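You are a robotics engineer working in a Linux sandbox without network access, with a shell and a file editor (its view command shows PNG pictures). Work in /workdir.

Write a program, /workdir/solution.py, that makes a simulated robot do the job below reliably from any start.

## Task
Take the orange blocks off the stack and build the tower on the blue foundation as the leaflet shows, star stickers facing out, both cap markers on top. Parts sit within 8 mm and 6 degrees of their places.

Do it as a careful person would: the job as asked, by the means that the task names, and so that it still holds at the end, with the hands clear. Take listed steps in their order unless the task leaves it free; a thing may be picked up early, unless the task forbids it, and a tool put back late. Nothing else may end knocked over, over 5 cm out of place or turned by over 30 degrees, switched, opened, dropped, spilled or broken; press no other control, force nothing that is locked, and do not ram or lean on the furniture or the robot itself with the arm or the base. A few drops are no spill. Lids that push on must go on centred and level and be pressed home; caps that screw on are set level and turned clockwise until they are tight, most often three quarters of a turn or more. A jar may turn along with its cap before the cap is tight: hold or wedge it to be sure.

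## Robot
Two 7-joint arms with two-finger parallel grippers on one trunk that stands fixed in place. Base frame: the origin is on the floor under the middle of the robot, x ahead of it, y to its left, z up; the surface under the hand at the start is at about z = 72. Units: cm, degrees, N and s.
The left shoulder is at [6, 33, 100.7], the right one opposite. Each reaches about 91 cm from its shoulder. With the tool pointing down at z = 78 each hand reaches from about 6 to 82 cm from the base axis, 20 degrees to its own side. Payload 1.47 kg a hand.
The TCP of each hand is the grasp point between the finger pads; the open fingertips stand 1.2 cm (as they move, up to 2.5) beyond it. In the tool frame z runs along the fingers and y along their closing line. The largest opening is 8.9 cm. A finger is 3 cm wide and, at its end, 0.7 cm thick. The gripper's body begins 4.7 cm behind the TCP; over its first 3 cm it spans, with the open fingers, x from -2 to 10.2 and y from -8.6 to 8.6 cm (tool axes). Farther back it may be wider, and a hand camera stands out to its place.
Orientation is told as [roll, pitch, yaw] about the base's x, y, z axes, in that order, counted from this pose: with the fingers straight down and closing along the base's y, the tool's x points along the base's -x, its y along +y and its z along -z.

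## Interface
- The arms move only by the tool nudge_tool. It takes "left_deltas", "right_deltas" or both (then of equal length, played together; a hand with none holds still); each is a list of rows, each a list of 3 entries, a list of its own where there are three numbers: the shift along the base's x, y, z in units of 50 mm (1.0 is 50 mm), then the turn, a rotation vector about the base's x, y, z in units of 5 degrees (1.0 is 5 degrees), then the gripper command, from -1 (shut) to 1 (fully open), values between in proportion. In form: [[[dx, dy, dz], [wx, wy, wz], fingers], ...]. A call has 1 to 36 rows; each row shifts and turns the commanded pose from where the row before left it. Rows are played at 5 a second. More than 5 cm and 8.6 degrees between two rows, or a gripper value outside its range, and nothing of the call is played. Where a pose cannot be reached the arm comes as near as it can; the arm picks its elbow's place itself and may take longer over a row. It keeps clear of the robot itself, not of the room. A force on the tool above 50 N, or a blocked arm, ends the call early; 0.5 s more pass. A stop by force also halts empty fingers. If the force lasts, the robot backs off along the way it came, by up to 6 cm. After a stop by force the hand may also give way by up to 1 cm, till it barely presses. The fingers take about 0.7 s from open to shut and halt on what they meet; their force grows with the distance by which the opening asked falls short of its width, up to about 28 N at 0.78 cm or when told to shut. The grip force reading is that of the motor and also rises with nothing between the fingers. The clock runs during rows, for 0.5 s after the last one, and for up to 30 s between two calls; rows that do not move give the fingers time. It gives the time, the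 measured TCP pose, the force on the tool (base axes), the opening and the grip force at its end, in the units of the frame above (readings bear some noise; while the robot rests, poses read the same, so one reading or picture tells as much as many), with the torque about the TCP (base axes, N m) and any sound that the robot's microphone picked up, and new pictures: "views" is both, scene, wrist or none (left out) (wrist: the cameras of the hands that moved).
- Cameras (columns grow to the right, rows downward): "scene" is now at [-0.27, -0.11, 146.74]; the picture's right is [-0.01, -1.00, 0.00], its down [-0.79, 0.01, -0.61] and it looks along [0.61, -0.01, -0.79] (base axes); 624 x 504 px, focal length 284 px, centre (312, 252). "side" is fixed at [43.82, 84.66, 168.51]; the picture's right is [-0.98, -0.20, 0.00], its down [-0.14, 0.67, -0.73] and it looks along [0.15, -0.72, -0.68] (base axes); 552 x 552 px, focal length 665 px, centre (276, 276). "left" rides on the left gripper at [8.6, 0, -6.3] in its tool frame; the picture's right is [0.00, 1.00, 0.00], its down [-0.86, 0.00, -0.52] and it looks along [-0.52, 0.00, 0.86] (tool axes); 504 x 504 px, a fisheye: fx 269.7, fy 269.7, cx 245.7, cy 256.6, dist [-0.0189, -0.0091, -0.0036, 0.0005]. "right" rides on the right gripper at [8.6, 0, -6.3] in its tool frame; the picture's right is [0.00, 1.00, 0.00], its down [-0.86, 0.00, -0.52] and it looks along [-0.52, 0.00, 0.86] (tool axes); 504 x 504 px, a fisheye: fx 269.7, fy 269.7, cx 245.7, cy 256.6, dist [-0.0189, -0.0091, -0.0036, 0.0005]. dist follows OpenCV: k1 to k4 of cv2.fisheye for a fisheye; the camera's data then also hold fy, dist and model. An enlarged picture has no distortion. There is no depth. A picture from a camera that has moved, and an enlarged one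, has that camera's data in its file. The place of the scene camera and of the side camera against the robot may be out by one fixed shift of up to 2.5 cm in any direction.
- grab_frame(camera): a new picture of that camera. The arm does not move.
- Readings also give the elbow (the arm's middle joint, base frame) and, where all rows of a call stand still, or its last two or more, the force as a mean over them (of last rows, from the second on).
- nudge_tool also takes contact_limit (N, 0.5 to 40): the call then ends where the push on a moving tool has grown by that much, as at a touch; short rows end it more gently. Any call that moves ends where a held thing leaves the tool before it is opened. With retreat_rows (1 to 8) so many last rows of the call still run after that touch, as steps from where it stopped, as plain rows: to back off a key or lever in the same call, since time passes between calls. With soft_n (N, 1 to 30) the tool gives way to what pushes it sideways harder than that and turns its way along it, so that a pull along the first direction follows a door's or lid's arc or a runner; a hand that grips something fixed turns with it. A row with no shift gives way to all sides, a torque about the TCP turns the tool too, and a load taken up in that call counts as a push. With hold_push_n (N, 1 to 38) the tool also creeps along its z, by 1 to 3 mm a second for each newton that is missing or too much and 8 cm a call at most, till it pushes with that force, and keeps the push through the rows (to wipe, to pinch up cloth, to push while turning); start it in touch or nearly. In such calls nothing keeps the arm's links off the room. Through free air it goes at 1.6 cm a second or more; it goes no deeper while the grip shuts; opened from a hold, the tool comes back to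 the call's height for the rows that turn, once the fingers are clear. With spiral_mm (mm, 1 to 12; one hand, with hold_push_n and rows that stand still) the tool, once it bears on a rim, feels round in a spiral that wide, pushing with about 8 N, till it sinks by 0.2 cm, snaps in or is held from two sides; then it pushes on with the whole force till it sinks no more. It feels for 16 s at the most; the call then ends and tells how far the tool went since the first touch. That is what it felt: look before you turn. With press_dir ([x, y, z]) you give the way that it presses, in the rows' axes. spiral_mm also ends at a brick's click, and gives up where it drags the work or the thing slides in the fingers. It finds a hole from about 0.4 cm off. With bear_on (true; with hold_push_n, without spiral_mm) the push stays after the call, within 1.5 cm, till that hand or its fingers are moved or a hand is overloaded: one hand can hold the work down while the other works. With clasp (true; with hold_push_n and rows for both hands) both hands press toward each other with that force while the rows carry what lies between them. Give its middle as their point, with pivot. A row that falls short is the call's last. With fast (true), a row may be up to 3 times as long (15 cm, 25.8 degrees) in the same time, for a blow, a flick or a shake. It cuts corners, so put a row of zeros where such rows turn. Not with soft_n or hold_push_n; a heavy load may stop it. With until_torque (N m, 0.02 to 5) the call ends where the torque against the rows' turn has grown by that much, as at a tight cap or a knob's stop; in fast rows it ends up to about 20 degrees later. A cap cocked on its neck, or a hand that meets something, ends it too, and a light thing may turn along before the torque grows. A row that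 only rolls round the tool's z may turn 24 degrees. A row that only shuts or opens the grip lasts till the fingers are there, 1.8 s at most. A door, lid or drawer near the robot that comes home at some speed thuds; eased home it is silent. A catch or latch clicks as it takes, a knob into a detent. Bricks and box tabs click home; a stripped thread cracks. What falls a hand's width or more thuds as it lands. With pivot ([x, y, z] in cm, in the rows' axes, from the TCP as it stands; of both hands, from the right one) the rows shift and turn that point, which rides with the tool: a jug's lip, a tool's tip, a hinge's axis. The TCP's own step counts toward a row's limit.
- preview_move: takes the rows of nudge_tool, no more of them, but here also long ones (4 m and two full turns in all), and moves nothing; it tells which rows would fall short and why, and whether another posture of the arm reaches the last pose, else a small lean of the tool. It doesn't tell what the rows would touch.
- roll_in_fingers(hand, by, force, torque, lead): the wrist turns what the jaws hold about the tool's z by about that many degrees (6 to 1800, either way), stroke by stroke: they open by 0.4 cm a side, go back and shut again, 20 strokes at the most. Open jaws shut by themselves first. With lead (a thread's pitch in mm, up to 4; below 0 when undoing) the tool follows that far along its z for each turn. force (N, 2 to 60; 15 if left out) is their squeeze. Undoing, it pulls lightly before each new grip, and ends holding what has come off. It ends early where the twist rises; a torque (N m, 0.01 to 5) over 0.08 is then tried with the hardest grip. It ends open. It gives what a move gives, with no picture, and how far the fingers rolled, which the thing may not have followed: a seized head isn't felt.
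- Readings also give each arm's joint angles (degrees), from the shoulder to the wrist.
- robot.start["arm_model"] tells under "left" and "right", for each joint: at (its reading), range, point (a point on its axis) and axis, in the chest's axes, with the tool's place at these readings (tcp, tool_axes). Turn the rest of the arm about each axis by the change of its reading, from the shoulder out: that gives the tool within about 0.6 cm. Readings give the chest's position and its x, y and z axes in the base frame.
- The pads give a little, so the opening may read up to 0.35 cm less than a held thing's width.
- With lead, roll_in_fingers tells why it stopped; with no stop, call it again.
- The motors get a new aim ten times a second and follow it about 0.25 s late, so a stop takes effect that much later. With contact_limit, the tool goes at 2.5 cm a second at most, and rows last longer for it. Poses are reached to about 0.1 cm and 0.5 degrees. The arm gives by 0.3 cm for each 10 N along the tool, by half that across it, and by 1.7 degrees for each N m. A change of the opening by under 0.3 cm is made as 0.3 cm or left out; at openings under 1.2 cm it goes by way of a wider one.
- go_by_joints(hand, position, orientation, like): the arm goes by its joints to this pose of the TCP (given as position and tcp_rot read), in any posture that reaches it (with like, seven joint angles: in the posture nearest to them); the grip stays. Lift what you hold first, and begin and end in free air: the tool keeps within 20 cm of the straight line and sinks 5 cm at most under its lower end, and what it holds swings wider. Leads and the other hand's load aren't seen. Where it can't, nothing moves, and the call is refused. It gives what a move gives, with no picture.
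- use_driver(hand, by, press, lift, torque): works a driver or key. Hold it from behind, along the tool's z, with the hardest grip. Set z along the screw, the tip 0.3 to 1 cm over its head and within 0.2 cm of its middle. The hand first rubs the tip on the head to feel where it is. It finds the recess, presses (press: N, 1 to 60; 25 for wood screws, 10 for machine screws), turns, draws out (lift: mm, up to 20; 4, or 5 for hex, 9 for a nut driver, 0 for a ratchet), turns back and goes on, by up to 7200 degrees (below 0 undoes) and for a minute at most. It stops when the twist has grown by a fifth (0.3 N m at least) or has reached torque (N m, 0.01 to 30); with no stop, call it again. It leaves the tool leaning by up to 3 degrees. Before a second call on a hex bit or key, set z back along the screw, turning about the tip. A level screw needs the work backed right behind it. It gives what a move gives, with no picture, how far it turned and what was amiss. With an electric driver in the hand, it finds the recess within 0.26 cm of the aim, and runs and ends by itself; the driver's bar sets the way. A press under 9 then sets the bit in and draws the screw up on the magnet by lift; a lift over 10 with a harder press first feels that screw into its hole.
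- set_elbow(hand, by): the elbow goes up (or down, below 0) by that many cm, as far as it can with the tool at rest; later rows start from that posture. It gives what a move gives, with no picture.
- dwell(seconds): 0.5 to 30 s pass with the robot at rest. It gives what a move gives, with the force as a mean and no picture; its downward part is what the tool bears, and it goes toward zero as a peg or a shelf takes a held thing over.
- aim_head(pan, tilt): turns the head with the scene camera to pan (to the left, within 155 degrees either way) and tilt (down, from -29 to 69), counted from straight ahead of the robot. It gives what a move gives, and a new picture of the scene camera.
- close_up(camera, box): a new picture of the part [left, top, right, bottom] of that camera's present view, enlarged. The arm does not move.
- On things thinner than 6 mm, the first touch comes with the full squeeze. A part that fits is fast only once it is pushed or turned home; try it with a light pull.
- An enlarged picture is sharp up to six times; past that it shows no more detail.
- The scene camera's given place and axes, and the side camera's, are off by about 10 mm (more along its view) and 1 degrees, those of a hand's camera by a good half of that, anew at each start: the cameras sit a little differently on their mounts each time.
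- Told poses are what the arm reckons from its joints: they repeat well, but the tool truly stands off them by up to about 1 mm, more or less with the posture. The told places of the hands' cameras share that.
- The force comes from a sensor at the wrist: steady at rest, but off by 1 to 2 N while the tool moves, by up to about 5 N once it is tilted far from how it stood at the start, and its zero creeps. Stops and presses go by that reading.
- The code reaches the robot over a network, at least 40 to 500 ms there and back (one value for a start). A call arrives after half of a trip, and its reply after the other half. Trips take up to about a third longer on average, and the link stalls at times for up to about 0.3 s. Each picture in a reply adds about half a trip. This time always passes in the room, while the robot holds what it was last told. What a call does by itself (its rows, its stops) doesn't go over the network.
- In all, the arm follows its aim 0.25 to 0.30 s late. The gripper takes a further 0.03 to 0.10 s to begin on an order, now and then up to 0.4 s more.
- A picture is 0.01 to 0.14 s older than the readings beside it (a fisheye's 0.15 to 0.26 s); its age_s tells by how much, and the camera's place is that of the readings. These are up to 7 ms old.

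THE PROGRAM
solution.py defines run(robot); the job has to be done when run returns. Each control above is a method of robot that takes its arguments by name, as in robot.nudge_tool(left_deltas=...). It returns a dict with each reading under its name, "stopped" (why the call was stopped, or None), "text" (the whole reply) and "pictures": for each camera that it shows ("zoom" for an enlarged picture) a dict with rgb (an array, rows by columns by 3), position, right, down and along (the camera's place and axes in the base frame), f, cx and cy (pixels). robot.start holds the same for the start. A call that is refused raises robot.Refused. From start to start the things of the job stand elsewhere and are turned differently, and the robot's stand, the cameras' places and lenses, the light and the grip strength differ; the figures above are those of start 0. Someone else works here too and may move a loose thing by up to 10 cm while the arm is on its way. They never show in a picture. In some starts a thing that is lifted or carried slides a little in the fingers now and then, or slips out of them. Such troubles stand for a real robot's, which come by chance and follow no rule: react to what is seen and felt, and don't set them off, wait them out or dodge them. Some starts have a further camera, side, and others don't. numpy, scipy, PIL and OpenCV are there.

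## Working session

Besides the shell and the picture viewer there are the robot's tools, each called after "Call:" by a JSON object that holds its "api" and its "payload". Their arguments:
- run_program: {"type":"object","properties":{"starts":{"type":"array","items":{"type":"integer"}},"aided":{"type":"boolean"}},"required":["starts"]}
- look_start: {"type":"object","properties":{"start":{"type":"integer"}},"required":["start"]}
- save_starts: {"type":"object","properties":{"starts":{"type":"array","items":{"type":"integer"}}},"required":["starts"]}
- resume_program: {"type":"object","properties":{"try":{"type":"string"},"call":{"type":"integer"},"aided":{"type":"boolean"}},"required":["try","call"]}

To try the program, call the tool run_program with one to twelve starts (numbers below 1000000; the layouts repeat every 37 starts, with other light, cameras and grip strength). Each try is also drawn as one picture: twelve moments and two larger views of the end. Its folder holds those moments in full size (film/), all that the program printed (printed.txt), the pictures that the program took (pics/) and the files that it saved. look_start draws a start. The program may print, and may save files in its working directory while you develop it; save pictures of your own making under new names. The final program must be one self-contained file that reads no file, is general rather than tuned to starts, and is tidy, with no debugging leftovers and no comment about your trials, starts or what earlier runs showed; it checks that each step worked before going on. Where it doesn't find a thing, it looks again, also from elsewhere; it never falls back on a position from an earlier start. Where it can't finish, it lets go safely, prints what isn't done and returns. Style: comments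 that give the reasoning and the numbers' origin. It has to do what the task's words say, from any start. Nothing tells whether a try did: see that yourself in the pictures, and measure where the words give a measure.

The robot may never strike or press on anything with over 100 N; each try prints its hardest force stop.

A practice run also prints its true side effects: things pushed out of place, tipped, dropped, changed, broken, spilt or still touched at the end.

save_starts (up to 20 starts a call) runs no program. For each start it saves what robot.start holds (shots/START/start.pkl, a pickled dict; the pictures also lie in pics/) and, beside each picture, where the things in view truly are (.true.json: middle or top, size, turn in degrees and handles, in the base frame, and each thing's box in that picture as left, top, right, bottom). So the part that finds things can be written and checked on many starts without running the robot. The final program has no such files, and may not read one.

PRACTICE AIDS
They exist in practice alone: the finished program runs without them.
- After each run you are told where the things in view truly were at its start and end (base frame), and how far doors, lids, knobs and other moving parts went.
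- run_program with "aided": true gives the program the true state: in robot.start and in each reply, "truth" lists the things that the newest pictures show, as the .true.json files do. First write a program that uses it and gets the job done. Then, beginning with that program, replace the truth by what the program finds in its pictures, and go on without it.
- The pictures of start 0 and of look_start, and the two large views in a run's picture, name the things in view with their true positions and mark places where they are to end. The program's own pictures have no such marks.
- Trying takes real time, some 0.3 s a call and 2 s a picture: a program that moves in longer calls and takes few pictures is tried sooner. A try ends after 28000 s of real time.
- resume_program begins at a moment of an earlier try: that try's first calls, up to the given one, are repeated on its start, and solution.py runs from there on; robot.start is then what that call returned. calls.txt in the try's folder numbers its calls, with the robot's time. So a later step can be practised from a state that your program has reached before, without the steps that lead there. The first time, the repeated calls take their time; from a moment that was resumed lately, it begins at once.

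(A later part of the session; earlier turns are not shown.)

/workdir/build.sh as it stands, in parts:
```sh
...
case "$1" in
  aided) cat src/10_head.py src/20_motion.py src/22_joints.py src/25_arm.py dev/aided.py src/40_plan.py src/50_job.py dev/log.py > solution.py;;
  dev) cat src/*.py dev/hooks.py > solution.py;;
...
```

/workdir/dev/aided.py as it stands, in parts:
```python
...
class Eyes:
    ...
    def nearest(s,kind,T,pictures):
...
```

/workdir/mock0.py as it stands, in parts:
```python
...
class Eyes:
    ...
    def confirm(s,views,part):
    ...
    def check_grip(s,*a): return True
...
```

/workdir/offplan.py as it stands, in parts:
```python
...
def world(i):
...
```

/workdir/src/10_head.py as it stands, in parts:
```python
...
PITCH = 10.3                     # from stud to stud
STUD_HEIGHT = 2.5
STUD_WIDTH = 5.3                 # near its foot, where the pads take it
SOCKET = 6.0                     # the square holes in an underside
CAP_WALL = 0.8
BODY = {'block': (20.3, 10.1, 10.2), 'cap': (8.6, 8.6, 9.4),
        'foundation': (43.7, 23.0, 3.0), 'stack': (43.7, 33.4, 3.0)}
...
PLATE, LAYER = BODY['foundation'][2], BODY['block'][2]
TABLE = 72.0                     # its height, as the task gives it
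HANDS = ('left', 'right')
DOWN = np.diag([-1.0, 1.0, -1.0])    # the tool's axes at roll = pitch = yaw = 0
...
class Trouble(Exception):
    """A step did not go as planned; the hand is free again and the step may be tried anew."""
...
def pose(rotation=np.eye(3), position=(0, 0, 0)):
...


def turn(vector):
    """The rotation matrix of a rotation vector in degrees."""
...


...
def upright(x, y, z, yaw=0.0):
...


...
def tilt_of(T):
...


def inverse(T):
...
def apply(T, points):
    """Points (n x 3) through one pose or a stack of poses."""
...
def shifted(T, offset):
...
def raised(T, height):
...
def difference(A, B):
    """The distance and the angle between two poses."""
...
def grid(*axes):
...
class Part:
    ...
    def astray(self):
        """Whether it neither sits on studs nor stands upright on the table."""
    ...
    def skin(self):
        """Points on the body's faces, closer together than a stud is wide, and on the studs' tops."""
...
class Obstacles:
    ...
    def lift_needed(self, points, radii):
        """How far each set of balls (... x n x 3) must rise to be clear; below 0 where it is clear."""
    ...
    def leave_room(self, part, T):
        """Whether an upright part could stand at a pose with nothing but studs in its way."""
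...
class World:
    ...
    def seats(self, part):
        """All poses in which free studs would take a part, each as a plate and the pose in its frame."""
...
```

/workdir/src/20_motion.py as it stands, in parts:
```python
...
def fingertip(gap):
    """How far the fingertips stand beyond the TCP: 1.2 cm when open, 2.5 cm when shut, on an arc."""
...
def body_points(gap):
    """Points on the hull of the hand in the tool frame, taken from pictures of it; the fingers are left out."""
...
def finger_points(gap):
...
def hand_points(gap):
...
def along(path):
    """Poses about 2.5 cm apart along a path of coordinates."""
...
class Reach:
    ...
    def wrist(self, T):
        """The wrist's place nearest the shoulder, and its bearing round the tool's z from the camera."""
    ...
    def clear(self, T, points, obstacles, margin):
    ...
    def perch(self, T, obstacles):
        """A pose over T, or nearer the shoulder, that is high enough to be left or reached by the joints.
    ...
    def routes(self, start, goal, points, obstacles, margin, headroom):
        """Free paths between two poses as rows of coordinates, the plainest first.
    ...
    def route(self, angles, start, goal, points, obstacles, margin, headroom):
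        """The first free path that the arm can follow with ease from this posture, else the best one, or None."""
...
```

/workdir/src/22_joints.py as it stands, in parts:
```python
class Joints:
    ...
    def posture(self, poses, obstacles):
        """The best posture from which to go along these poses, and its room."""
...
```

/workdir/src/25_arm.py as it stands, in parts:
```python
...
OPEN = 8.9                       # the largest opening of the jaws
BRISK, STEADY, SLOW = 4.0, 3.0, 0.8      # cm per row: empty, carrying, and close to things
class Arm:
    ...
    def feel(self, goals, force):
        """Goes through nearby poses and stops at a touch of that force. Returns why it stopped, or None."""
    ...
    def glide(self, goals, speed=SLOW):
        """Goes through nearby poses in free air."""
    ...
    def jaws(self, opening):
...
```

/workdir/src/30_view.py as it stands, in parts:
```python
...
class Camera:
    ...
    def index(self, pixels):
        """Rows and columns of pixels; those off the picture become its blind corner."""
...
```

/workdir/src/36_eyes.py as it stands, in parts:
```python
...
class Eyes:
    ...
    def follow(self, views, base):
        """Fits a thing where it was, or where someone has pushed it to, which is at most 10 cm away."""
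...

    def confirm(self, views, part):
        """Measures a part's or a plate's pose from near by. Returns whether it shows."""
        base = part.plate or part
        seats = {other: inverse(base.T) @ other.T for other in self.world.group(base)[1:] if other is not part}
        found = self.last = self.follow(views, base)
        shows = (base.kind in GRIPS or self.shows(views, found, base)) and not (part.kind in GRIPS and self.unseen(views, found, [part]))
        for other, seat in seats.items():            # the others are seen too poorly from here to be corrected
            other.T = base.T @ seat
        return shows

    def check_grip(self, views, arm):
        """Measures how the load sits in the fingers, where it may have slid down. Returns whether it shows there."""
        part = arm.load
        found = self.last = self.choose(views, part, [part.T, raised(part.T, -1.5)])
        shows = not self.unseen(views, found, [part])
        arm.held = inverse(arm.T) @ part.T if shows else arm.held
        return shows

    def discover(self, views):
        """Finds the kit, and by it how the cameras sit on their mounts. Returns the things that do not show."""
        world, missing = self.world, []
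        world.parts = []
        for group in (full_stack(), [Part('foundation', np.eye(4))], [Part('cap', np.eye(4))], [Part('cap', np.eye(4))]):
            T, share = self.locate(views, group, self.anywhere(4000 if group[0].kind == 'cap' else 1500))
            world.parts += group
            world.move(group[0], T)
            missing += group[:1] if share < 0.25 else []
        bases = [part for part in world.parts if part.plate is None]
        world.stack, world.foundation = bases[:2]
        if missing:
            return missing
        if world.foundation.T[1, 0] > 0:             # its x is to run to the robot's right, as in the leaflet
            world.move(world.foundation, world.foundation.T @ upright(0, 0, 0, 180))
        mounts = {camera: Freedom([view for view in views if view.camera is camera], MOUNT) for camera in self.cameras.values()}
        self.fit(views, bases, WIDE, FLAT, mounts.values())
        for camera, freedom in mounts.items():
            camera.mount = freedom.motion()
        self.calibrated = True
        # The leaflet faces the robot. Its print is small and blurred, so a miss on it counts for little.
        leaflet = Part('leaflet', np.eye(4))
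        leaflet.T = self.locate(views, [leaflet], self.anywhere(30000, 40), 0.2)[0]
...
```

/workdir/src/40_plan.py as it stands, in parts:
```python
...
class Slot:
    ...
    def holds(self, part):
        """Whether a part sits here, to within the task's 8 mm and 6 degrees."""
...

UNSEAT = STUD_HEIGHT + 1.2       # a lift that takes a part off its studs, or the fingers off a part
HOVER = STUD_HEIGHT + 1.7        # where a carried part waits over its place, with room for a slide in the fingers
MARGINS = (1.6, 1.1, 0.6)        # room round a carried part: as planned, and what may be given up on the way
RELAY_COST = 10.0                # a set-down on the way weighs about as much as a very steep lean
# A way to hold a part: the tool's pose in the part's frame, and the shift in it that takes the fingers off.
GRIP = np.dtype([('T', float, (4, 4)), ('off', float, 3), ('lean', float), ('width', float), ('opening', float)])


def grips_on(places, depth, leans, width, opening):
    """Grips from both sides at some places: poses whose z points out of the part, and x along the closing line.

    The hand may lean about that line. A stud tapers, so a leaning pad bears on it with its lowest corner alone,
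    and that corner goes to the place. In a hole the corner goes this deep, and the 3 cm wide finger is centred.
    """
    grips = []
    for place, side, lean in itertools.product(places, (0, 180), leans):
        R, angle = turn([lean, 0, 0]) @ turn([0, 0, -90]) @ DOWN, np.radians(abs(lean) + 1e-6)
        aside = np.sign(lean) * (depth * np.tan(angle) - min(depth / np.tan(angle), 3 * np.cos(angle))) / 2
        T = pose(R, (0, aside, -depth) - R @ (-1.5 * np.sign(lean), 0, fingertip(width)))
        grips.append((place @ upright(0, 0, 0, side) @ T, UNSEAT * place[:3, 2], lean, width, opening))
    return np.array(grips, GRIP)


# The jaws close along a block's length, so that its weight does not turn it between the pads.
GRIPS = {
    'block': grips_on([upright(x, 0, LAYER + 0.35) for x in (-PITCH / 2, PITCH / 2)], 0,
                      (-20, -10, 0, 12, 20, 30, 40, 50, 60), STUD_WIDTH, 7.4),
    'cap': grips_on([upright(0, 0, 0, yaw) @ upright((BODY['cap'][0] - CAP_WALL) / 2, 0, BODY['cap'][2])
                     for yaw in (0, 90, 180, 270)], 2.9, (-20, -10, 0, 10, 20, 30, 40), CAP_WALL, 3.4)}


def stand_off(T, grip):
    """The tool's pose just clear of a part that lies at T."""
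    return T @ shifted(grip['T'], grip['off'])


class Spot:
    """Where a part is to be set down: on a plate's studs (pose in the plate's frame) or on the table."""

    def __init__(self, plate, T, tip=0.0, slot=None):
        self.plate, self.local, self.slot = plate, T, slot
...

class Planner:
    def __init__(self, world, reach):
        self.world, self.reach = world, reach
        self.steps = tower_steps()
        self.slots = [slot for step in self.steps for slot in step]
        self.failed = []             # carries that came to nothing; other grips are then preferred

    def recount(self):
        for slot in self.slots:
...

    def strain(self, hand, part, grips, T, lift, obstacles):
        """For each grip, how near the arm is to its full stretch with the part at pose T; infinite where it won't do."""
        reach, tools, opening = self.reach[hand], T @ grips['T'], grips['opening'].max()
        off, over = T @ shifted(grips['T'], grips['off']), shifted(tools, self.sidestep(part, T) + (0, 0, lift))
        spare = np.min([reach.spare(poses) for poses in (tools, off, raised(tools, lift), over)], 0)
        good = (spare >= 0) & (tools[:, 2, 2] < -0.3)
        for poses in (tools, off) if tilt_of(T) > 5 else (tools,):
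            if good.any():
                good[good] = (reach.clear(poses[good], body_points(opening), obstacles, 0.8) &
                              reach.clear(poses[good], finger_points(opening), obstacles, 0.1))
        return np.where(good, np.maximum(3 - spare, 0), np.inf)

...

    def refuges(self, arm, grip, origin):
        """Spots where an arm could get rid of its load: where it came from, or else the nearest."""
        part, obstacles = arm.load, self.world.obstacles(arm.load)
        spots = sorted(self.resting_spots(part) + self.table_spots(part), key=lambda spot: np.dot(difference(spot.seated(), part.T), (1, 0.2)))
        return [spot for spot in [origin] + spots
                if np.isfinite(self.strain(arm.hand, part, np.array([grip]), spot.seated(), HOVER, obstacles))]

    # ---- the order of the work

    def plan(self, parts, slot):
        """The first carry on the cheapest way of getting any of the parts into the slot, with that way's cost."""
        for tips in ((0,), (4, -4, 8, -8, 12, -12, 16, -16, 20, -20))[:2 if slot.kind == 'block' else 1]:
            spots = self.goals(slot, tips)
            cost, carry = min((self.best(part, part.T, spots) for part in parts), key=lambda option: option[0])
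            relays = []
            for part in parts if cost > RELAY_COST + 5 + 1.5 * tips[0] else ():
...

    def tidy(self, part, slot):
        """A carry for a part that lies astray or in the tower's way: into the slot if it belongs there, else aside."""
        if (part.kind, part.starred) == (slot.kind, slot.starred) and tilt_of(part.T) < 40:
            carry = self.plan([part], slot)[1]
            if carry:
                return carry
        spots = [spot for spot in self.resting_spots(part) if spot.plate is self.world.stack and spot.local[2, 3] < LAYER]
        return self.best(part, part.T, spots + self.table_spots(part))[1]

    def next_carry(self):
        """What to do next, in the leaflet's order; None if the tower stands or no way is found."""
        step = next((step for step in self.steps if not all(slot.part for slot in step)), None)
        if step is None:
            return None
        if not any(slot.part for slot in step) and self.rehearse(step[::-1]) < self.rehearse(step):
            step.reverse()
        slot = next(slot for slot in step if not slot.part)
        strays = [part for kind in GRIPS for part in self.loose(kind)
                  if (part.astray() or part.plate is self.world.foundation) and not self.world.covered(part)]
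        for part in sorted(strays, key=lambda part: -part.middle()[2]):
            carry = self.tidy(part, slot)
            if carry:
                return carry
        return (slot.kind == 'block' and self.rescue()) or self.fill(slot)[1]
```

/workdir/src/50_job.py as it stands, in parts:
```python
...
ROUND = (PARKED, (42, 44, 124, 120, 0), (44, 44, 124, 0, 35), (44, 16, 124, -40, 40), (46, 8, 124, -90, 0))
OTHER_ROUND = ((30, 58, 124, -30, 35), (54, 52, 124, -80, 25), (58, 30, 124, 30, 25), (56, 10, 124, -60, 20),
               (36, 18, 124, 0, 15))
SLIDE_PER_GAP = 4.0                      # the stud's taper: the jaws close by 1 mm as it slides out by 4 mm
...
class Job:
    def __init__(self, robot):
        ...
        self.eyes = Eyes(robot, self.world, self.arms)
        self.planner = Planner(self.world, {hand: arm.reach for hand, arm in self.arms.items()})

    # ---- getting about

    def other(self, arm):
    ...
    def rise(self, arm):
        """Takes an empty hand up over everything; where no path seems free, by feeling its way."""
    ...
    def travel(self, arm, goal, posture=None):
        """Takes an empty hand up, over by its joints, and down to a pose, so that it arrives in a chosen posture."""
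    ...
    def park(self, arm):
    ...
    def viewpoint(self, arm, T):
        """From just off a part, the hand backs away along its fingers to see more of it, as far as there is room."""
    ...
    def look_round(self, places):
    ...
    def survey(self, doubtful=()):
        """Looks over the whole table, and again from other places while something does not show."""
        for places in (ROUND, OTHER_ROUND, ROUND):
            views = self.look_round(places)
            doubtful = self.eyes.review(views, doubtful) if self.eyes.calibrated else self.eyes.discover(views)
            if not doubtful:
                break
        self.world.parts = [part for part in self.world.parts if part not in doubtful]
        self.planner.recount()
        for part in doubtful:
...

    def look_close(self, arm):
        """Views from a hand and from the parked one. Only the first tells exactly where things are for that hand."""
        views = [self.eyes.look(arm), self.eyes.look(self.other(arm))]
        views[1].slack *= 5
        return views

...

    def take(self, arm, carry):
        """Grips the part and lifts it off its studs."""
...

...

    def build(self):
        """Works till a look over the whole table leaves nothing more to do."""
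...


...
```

```bash
cd /workdir && cp -r src v/src_ctx6a && python3 - <<'EOF'
p='src/40_plan.py'; s=open(p).read()
a=s.index("UNSEAT = STUD_HEIGHT"); b=s.index("class Planner:")
s=s[:a]+'''UNSEAT = STUD_HEIGHT + 1.2       # a lift that takes a part off its studs, or the fingers off a part
HOVER = STUD_HEIGHT + 1.7        # where a carried part waits over its place, with room for a slide in the fingers
SWING = 10.0                     # a lift that lets a block, taken lying on its side, swing down under the fingers
FALLEN = 40.0                    # tilted by more than this, a part is first set up again
MARGINS = (1.6, 1.1, 0.6)        # room round a carried part: as planned, and what may be given up on the way
RELAY_COST = 10.0                # a set-down on the way weighs about as much as a very steep lean
# A way to hold a part: the tool's pose in the part's frame, the shift in it that takes the fingers off,
# and how far the hand goes straight up or down with the part.
GRIP = np.dtype([('T', float, (4, 4)), ('off', float, 3), ('lift', float), ('lean', float), ('width', float), ('opening', float)])


def grips_on(places, depth, leans, width, opening, fallen=False, swings=False):
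    """Grips from both sides at some places: poses whose z points out of the part, and x along the closing line.

    The hand may lean about that line. A stud tapers, so a leaning pad bears on it with its lowest corner alone,
    and that corner goes to the place. In a hole the corner goes this deep, and the 3 cm wide finger is centred.
    Each grip comes twice: as the part is taken, and as it is set down, by when it may have swung into line.
    """
    def grip(place, lean, lift):
        R, angle = turn([lean, 0, 0]) @ turn([0, 0, -90]) @ DOWN, np.radians(abs(lean) + 1e-6)
        aside = np.sign(lean) * (depth * np.tan(angle) - min(depth / np.tan(angle), 3 * np.cos(angle))) / 2
        T = place @ pose(R, (0, aside, -depth) - R @ (-1.5 * np.sign(lean), 0, fingertip(width)))
        return T, -5 * T[:3, 2] if fallen else UNSEAT * place[:3, 2], SWING if fallen else lift, lean, width, opening

    return np.array([[grip(place, lean, UNSEAT), grip(place, 0 if swings else lean, HOVER)] for lean in leans
                     for place in [place @ upright(0, 0, 0, side) for place in places for side in (0, 180)]], GRIP)


def cap_walls(height, wall):
    return [upright(0, 0, 0, yaw) @ upright((BODY['cap'][0] - wall) / 2, 0, height) for yaw in (0, 90, 180, 270)]


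# The jaws close along a block's length, so that its weight does not turn it between the pads.
STUDS = [upright(x, 0, LAYER + 0.35) for x in (-PITCH / 2, PITCH / 2)]
GRIPS = {'block': grips_on(STUDS, 0, (-20, -10, 0, 12, 20, 30, 40, 50, 60), STUD_WIDTH, 7.4),
         'cap': grips_on(cap_walls(BODY['cap'][2], CAP_WALL), 2.9, (-20, -10, 0, 10, 20, 30, 40), CAP_WALL, 3.4)}
# A fallen part is taken by whatever faces up or aside. A block on its end is taken across its upper stud.
UNDERSIDE = pose(turn([180, 0, 0]))
ACROSS = grips_on([stud @ upright(0, 0, 0, 90) for stud in STUDS], 0, (-60, -50, 50, 60), STUD_WIDTH, 7.4, True, True)
FALLEN_GRIPS = {
    'block': np.vstack([grips_on(STUDS, 0, (-60, -50, -40, -20, 0, 20, 40, 50, 60), STUD_WIDTH, 7.4, True, True),
                        ACROSS[abs(ACROSS['T'][:, 0, 0, 3]) > PITCH / 2],
                        grips_on([UNDERSIDE], 2.0, (-50, -40, -20, 0, 20, 40, 50), PITCH - SOCKET, 7.4, True, True)]),
    'cap': np.vstack([grips_on(cap_walls(BODY['cap'][2], CAP_WALL), 2.3, (-55, -40, -25, 0, 25, 40, 55), CAP_WALL, 3.4, True),
                      grips_on([UNDERSIDE @ wall for wall in cap_walls(0, 1.05)], 2.0, (-50, -35, -20, 0, 20, 35, 50), 1.05, 3.4, True)])}


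def stand_off(T, grip):
    """The tool's pose just clear of a part that lies at T."""
    return T @ shifted(grip['T'], grip['off'])


class Spot:
    """Where a part is to be set down: on a plate's studs (pose in the plate's frame) or on the table."""

    def __init__(self, plate, T, slot=None, tip=0.0, roll=0.0):
        self.plate, self.local, self.slot = plate, T, slot
        self.tip = tip               # beyond the arm's reach a block comes in tipped up by this, its near edge first
        self.roll = roll             # a part that is laid on its side is let go this far short, and falls the rest

    def seated(self):
        return self.local if self.plate is None else self.plate.T @ self.local

    def released(self):
        edge = upright(-np.sign(self.tip) * BODY['block'][0] / 2, 0, 0)
        return self.seated() @ edge @ pose(turn([self.roll, -self.tip, 0])) @ inverse(edge)

    def receive(self, part):
        """Notes that the part now sits here. Returns the slot that this fills, if any."""
        part.T, part.plate, part.handled = self.seated(), self.plate, True
        if self.slot:
            self.slot.part = part
        return self.slot


class Carry:
    """One hand takes one part, in one grip, to one spot."""

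    def __init__(self, hand, part, grips, spot):
        self.hand, self.part, self.spot = hand, part, spot
        self.grip, self.hold = grips
        self.rough = self.grip['lift'] == SWING      # then it is not known just how the part hangs, or how it will lie
        self.posture = None          # the joint angles to begin with, at the perch over the part


'''+s[b:]
a=s.index("    def strain("); b=s.index("    # ---- the order of the work")
s=s[:a]+'''    def strain(self, hand, part, grips, T, obstacles):
        """For each grip, how near the arm is to its full stretch with the part at pose T; infinite where it won't do."""
        reach, tools, off, opening = self.reach[hand], T @ grips['T'], stand_off(T, grips), grips['opening'].max()
        over = shifted(tools, np.outer(grips['lift'], (0, 0, 1)))
        spare = np.min([reach.spare(poses) for poses in (tools, off, over, shifted(over, self.sidestep(part, T)))], 0)
        good = (spare >= 0) & (tools[:, 2, 2] < -0.3)
        for poses in (tools, off) if tilt_of(T) > 5 else (tools,):
            if good.any():
                good[good] = (reach.clear(poses[good], body_points(opening), obstacles, 0.8) &
                              reach.clear(poses[good], finger_points(opening), obstacles, 0.1))
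        return np.where(good, np.maximum(3 - spare, 0), np.inf)

    def errand(self, carry, held, spot):
        """For a part held at this pose in the tool frame: the hover beside the spot, the load's hull, the obstacles."""
        part, hold = carry.part, carry.hold
        hover = shifted(spot.released() @ inverse(held), self.sidestep(part, spot.seated()) + (0, 0, hold['lift']))
        hull = [apply(T, part.skin()) for T in [held] + carry.rough * [inverse(carry.grip['T'])]]
        return hover, np.vstack([hand_points(hold['width']), *hull]), self.world.obstacles(part)

    def options(self, part, T, spots):
        """Carries of the part from pose T to any of the spots, as (cost, carry), the cheapest first."""
        grips, obstacles, found = (GRIPS if tilt_of(T) < FALLEN else FALLEN_GRIPS)[part.kind], self.world.obstacles(part), []
        # A block that comes in tipped leans over its near end, so nothing may stand there.
        ends = grid([-BODY['block'][0] / 2, BODY['block'][0] / 2], [0], [LAYER])
        spots = [spot for spot in spots if not spot.plate or (obstacles.leave_room(part, spot.seated()) and (
            not spot.tip or obstacles.lift_needed(apply(spot.released(), ends), 0.05) < 0))]
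        # A lean toward the camera's side brings it near to things, and a steep one leaves the pads little hold.
        lean = grips['lean'][:, 0]
        awkward = np.where(lean < 0, 2 - lean / 5, (lean > 0) * 1.5 + lean / 12 + (lean > 50) * 6)
        for hand in HANDS:
            taking = awkward + self.strain(hand, part, grips[:, 0], T, obstacles)
            taking += sum(4 * (grips[:, 0] == carry.grip) for carry in self.failed if (carry.hand, carry.part) == (hand, part))
            usable, taking = grips[np.isfinite(taking)], taking[np.isfinite(taking)]
            for spot in spots if len(usable) else ():
                goal = spot.released()
                cost = taking + self.strain(hand, part, usable[:, 1], goal, obstacles) + 1.5 * abs(spot.tip) + 10 * bool(spot.tip)
                rolls = self.reach[hand].wrist(np.array([T, goal]) @ usable['T'])[1] % 360
                cost = cost + abs(rolls[:, 1] - rolls[:, 0]) / 60 + np.linalg.norm(goal[:2, 3] - T[:2, 3]) / 25
                found += [(cost[k], Carry(hand, part, usable[k], spot)) for k in np.flatnonzero(np.isfinite(cost))]
        return sorted(found, key=lambda option: option[0])

    def works(self, carry, T):
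        """Whether the arm gets through the whole carry, from its perch before to its perch after, in some posture."""
        reach, grip, hold, goal = self.reach[carry.hand], carry.grip, carry.hold, carry.spot.released()
        hover, hull, obstacles = self.errand(carry, inverse(hold['T']), carry.spot)
        grasp, release = T @ grip['T'], goal @ hold['T']
        lifted = shifted(grasp, self.sidestep(carry.part, T) + (0, 0, grip['lift']))
        ways = [next(reach.routes(reach.perch(P, self.world.obstacles()), off, hand_points(grip['opening']), obstacles, 1.0, 3.0), None)
                for P, off in ((grasp, stand_off(T, grip)), (raised(release, 9), stand_off(goal, hold)))]
        if ways[0] is None or ways[1] is None:
            return False
        for path in itertools.islice(reach.routes(lifted, hover, hull, obstacles, MARGINS[0], 1.5), 0, 12, 4):
            chain = np.vstack([along(ways[0]), [grasp], along(path), [release], along(ways[1][::-1])])
            carry.posture, room = reach.joints.posture(chain, obstacles)
            if room > 0.3:
                return True
        return False

    def best(self, part, T, spots):
        """The cheapest carry that also has a free path, with its cost. Past the first few, only some are tried."""
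        options = self.options(part, T, spots)
        return next(((cost, carry) for cost, carry in options[:8] + options[8::len(options) // 12 + 1] if self.works(carry, T)),
                    (np.inf, None))

    # ---- places to set a part down

    def goals(self, slot, tips=(0,)):
        return [Spot(self.world.foundation, slot.T @ upright(0, 0, 0, yaw), slot, tip)
                for yaw in range(0, 360, slot.period) for tip in tips]

    def resting_spots(self, part):
        """Free studs where a part can wait, other than a place that the leaflet keeps for a part to come."""
        kept = [self.world.foundation.T @ slot.T for slot in self.slots]
        return [Spot(plate, T) for plate, T in self.world.seats(part)
                if min(difference(plate.T @ T, other)[0] for other in kept + [part.T]) > 1]

    def table_spots(self, part, roll=0, yaws=range(0, 360, 45)):
        """Free places on the table, for a part that is rolled by this angle about its length.

        The table stands square to the robot, so it surely fills the rectangle round the things that stand on it.
        """
        feet = np.vstack([apply(other.T, other.skin())[:, :2] for other in self.world.parts
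                          if other.plate is None and other.kind != 'leaflet'])
        low, high = feet.min(0), feet.max(0)
        poses = np.array([upright(x, y, 0, yaw) for x, y, yaw in grid(*map(np.arange, low, high, (5, 5)), yaws)])
        poses = poses @ pose(turn([roll, 0, 0]))
        points = apply(poses, part.skin())
        free = self.world.obstacles(part).lift_needed(points * (1, 1, 0) + (0, 0, TABLE + 3.1), 3.0) < 0
        free &= ((points[..., :2] > low) & (points[..., :2] < high)).all((1, 2))
        return [Spot(None, raised(T, TABLE - points[..., 2].min()), roll=25 * np.sign(roll)) for T in poses[free]]

    def refuges(self, carry, origin):
        """Spots where a hand could get rid of its load: where it came from, or else the nearest."""
        part, obstacles = carry.part, self.world.obstacles(carry.part)
        spots = sorted(self.resting_spots(part) + self.table_spots(part), key=lambda spot: np.dot(difference(spot.seated(), part.T), (1, 0.2)))
        return (spot for spot in origin + spots if self.within_reach(carry, spot, obstacles))

    def within_reach(self, carry, spot, obstacles):
        return np.isfinite(self.strain(carry.hand, carry.part, np.array([carry.hold]), spot.released(), obstacles)[0])

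'''+s[b:]
a=s.index("    def tidy("); b=s.index("    def next_carry(")
s=s[:a]+'''    def tidy(self, part, slot):
        """A carry for a part that lies astray or in the tower's way: into the slot if it belongs there, else aside.

        A fallen part that can't be set up at once is first laid on its side, where a hand can then get at its top.
        """
        fits = (part.kind, part.starred) == (slot.kind, slot.starred) and tilt_of(part.T) < FALLEN
        carry = self.plan([part], slot)[1] if fits else None
        studs = [spot for spot in self.resting_spots(part) if spot.plate is self.world.stack and spot.local[2, 3] < LAYER]
        carry = carry or self.best(part, part.T, studs + self.table_spots(part))[1]
        if carry or tilt_of(part.T) < FALLEN:
            return carry
        grips, obstacles = FALLEN_GRIPS[part.kind][:, 0], self.world.obstacles(part)
        from_top = grips[grips['T'][:, 2, 2] < 0]
        return self.best(part, part.T, [
            spot for spot in self.table_spots(part, 90) + self.table_spots(part, -90)
            if any((self.strain(hand, part, from_top, spot.seated(), obstacles) == 0).sum() > 2 for hand in HANDS)])[1]

'''+s[b:]
open(p,'w').write(s)

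p='src/50_job.py'; s=open(p).read()
s=s.replace("(54, 52, 124, -80, 25)","(52, 46, 124, -70, 40)")
s=s.replace("""        self.planner = Planner(self.world, {hand: arm.reach for hand, arm in self.arms.items()})
""","""        self.planner = Planner(self.world, {hand: arm.reach for hand, arm in self.arms.items()})
        self.rounds = itertools.cycle((ROUND, OTHER_ROUND))
""")
s=s.replace("""        for places in (ROUND, OTHER_ROUND, ROUND):
            views = self.look_round(places)
""","""        for places in itertools.islice(self.rounds, 3):
            views = self.look_round(places)
""")
s=s.replace("""        self.world.parts = [part for part in self.world.parts if part not in doubtful]
""","")
s=s.replace("views[1].slack *= 5","views[1].slack *= 8")
a=s.index("    def take("); b=s.index("    def build(")
s=s[:a]+'''    def confirm(self, views, part):
        """Measures a thing from near by. Returns whether it is still where it was."""
        expected = part.T
        if not self.eyes.confirm(views, part):
            raise Trouble(f'the {part.kind} does not show where it should')
        distance, angle = difference(expected, part.T)
        return distance < 1.5 and angle < 8

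    def take(self, arm, carry):
        """Grips the part and lifts it clear."""
        part, grip = carry.part, carry.grip
        self.park(self.other(arm))
        self.rise(arm)
        arm.opening = grip['opening']
        self.travel(arm, self.viewpoint(arm, stand_off(part.T, grip)), carry.posture)
        if abs(arm.gap - arm.opening) > 0.3:
            arm.jaws(arm.opening)
        if not self.confirm(self.look_close(arm), part):
            raise Trouble(f'the {part.kind} has been moved')
        touched = arm.feel([stand_off(part.T, grip), part.T @ grip['T']], 7)
        if not touched:
            arm.jaws(0)
        if touched or abs(arm.gap - grip['width']) > 0.45:
            arm.jaws(grip['opening'])
            arm.glide([stand_off(part.T, grip)])
            raise Trouble(f'the grip on a {part.kind} failed')
        sidestep, first_gap = self.planner.sidestep(part, part.T), arm.gap
        arm.load, arm.held, part.plate = part, inverse(arm.T) @ part.T, None
        arm.glide([raised(arm.aim, grip['lift'])])
        if carry.rough:
            arm.held = inverse(carry.hold['T'])
        else:
            slide = SLIDE_PER_GAP * max(first_gap - arm.gap, 0)
            arm.held = inverse(arm.T) @ raised(part.T, -slide)
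            arm.glide([raised(arm.aim, slide), shifted(arm.aim, sidestep + (0, 0, slide))])

    def bring(self, arm, carry, spot):
        """Carries the load to just beside and over the spot."""
        hover, hull, obstacles = self.planner.errand(carry, arm.held, spot)
        paths = (arm.reach.route(arm.angles, arm.aim, hover, hull, obstacles, margin, 1.5) for margin in MARGINS)
        path = next((path for path in paths if path is not None), None)
        if path is None:
            raise Trouble(f'the {carry.part.kind} has no free path')
        arm.follow(path, STEADY)

    def seat(self, arm, carry, spot):
        """Measures the load and its spot, and lowers it by touch till it sits down."""
        part = carry.part
        # A socket takes a stud from 6 mm off. Should it ride on the stud twice all the same, places round it are tried.
        for offset in ((0, 0), (0, 0), (0.8, 0), (-0.8, 0), (0, 0.8), (0, -0.8)):
            self.bring(arm, carry, spot)
            views = self.look_close(arm)
            still = not spot.plate or self.confirm(views, spot.plate)
            if not self.eyes.check_grip(views, arm):
                raise Trouble(f'the {part.kind} has turned in the fingers')
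            if not still and not self.planner.within_reach(carry, spot):
                raise Trouble(f'the {spot.plate.kind} has been moved out of reach')
            if still:
                goal = shifted(spot.released() @ inverse(arm.held), spot.seated()[:3, :2] @ offset)
                touched = arm.feel([raised(goal, HOVER), raised(goal, -0.8)], 5)
                height = arm.T[2, 3] - goal[2, 3]
                if touched and height < STUD_HEIGHT / 2:
                    return
                arm.glide([raised(arm.aim, max(HOVER - height, 1))])
        raise Trouble(f'the {part.kind} does not sit down')

    def let_go(self, arm, hold, spot):
        part, arm.load = arm.load, None
        arm.jaws(OPEN if spot.tip else hold['opening'])
        spot.receive(part)
        off = shifted(arm.aim, spot.released()[:3, :3] @ hold['off'] if spot.roll else part.T[:3, :3] @ hold['off'])
        arm.glide([off, self.viewpoint(arm, off)], 1.2)

    def put(self, arm, carry, spot):
        """Sets the load down on a spot, lets go, and checks how it stands."""
        if carry.rough:
            self.bring(arm, carry, spot)
            arm.feel([spot.released() @ carry.hold['T']], 4)
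            self.let_go(arm, carry.hold, spot)
            return self.survey([carry.part])
        self.seat(arm, carry, spot)
        self.let_go(arm, carry.hold, spot)
        if not self.confirm(self.look_close(arm), carry.part) or (spot.slot and not spot.slot.holds(carry.part)):
            raise Trouble(f'the {carry.part.kind} does not stand as it should')

    def unload(self, arm, carry, origin):
        """Sets a load down that can't go on: on a free spot if there is a way, else gently on whatever is below."""
        for spot in itertools.islice(self.planner.refuges(carry, origin), 4):
            if arm.load:
                with contextlib.suppress(Trouble):
                    self.put(arm, carry, spot)
        if arm.load:
            with contextlib.suppress(Trouble):
                arm.feel([raised(arm.aim, TABLE - arm.aim[2, 3])], 5)
            arm.load = None
            arm.jaws(carry.hold['opening'])

    def carry_out(self, carry):
        arm, part = self.arms[carry.hand], carry.part
        origin = [] if part.astray() else [Spot(part.plate, inverse(part.plate.T) @ part.T if part.plate else part.T)]
        try:
            self.take(arm, carry)
            self.put(arm, carry, carry.spot)
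        except Trouble as trouble:
            print(f'Looking again, as {trouble}.')
            self.planner.failed.append(carry)
            if arm.load:
                self.unload(arm, carry, origin)
            self.survey([part])

'''+s[b:]
open(p,'w').write(s)
p='src/40_plan.py'; s=open(p).read()
s=s.replace("""        part, obstacles = carry.part, self.world.obstacles(carry.part)
        spots = sorted(""","""        part = carry.part
        spots = sorted(""")
s=s.replace("self.within_reach(carry, spot, obstacles))","self.within_reach(carry, spot))")
s=s.replace("""    def within_reach(self, carry, spot, obstacles):
""","""    def within_reach(self, carry, spot):
        obstacles = self.world.obstacles(carry.part)
""")
open(p,'w').write(s)
EOF
export OMP_NUM_THREADS=1; python3 offplan.py 2 13 > v/a.txt 2>&1 & python3 mock0.py 7 ; wait; cat v/a.txt
```

```text
Traceback (most recent call last):
  File "/workdir/offplan.py", line 24, in <module>
    c=P.next_carry()
  File "40_plan.py", line 345, in next_carry
  File "40_plan.py", line 299, in rehearse
  File "40_plan.py", line 276, in fill
  File "40_plan.py", line 253, in plan
  File "40_plan.py", line 253, in <genexpr>
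  File "40_plan.py", line 207, in best
  File "40_plan.py", line 207, in <genexpr>
  File "40_plan.py", line 190, in works
  File "40_plan.py", line 162, in errand
TypeError: can't multiply sequence by non-int of type 'numpy.bool'Traceback (most recent call last):
  File "/workdir/mock0.py", line 39, in <module>
    with cl.redirect_stdout(o): run(R)
                                ~~~^^^
  File "/workdir/src/50_job.py", line 235, in run
    job.build()
    ~~~~~~~~~^^
  File "/workdir/src/50_job.py", line 223, in build
    carry = self.planner.next_carry()
  File "/workdir/src/40_plan.py", line 345, in next_carry
    if not any(slot.part for slot in step) and self.rehearse(step[::-1]) < self.rehearse(step):
                                               ~~~~~~~~~~~~~^^^^^^^^^^^^
  File "/workdir/src/40_plan.py", line 299, in rehearse
    cost, carry = self.fill(slot)
                  ~~~~~~~~~^^^^^^
  File "/workdir/src/40_plan.py", line 276, in fill
    cost, carry = self.plan([part for part in rank if rank[part] == level], slot)
                  ~~~~~~~~~^^^^^^^^^^^^^^^^^^^^^^^^^^^^^^^^^^^^^^^^^^^^^^^^^^^^^^
  File "/workdir/src/40_plan.py", line 253, in plan
    cost, carry = min((self.best(part, part.T, spots) for part in parts), key=lambda option: option[0])
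                  ~~~^^^^^^^^^^^^^^^^^^^^^^^^^^^^^^^^^^^^^^^^^^^^^^^^^^^^^^^^^^^^^^^^^^^^^^^^^^^^^^^^^^
  File "/workdir/src/40_plan.py", line 253, in <genexpr>
    cost, carry = min((self.best(part, part.T, spots) for part in parts), key=lambda option: option[0])
                       ~~~~~~~~~^^^^^^^^^^^^^^^^^^^^^
  File "/workdir/src/40_plan.py", line 207, in best
    return next(((cost, carry) for cost, carry in options[:8] + options[8::len(options) // 12 + 1] if self.works(carry, T)),
                (np.inf, None))
  File "/workdir/src/40_plan.py", line 207, in <genexpr>
    return next(((cost, carry) for cost, carry in options[:8] + options[8::len(options) // 12 + 1] if self.works(carry, T)),
                                                                                                      ~~~~~~~~~~^^^^^^^^^^
  File "/workdir/src/40_plan.py", line 190, in works
    hover, hull, obstacles = self.errand(carry, inverse(hold['T']), carry.spot)
                             ~~~~~~~~~~~^^^^^^^^^^^^^^^^^^^^^^^^^^^^^^^^^^^^^^^
  File "/workdir/src/40_plan.py", line 162, in errand
    hull = [apply(T, part.skin()) for T in [held] + carry.rough * [inverse(carry.grip['T'])]]
                                                    ~~~~~~~~~~~~^~~~~~~~~~~~~~~~~~~~~~~~~~~~
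TypeError: can't multiply sequence by non-int of type 'numpy.bool'
```

```bash
cd /workdir && ls && wc -l src/*.py && cat build.sh
```

```text
build.sh
dev
exp
iksim.py
looks.py
mock0.py
mont.py
offplan.py
ortho.py
pics
reach.py
runs
sheet.py
shots
showlog.py
solution.py
src
start0
summ.py
t1.py
t10.py
t11.py
t12.py
t13.py
t14.py
t14b.py
t14c.py
t15.py
t2.py
t20.py
t21.py
t22.py
t23.py
t24.py
t25.py
t26.py
t27.py
t28.py
t3.py
t3b.py
t4.py
t5.py
t6.py
t7.py
t8.py
t9.py
truth.py
v
vt.py
   266 src/10_head.py
   196 src/20_motion.py
    83 src/22_joints.py
    94 src/25_arm.py
   115 src/30_view.py
   189 src/32_fit.py
   111 src/34_search.py
   222 src/36_eyes.py
   354 src/40_plan.py
   242 src/50_job.py
  1872 total
#!/bin/bash
# build.sh [aided|dev]: concatenates src/*.py into solution.py
cd /workdir
case "$1" in
  aided) cat src/10_head.py src/20_motion.py src/22_joints.py src/25_arm.py dev/aided.py src/40_plan.py src/50_job.py dev/log.py > solution.py;;
  dev) cat src/*.py dev/hooks.py > solution.py;;
  *) cat src/*.py > solution.py;;
esac
python3 -c "import ast;ast.parse(open('solution.py').read())"
```

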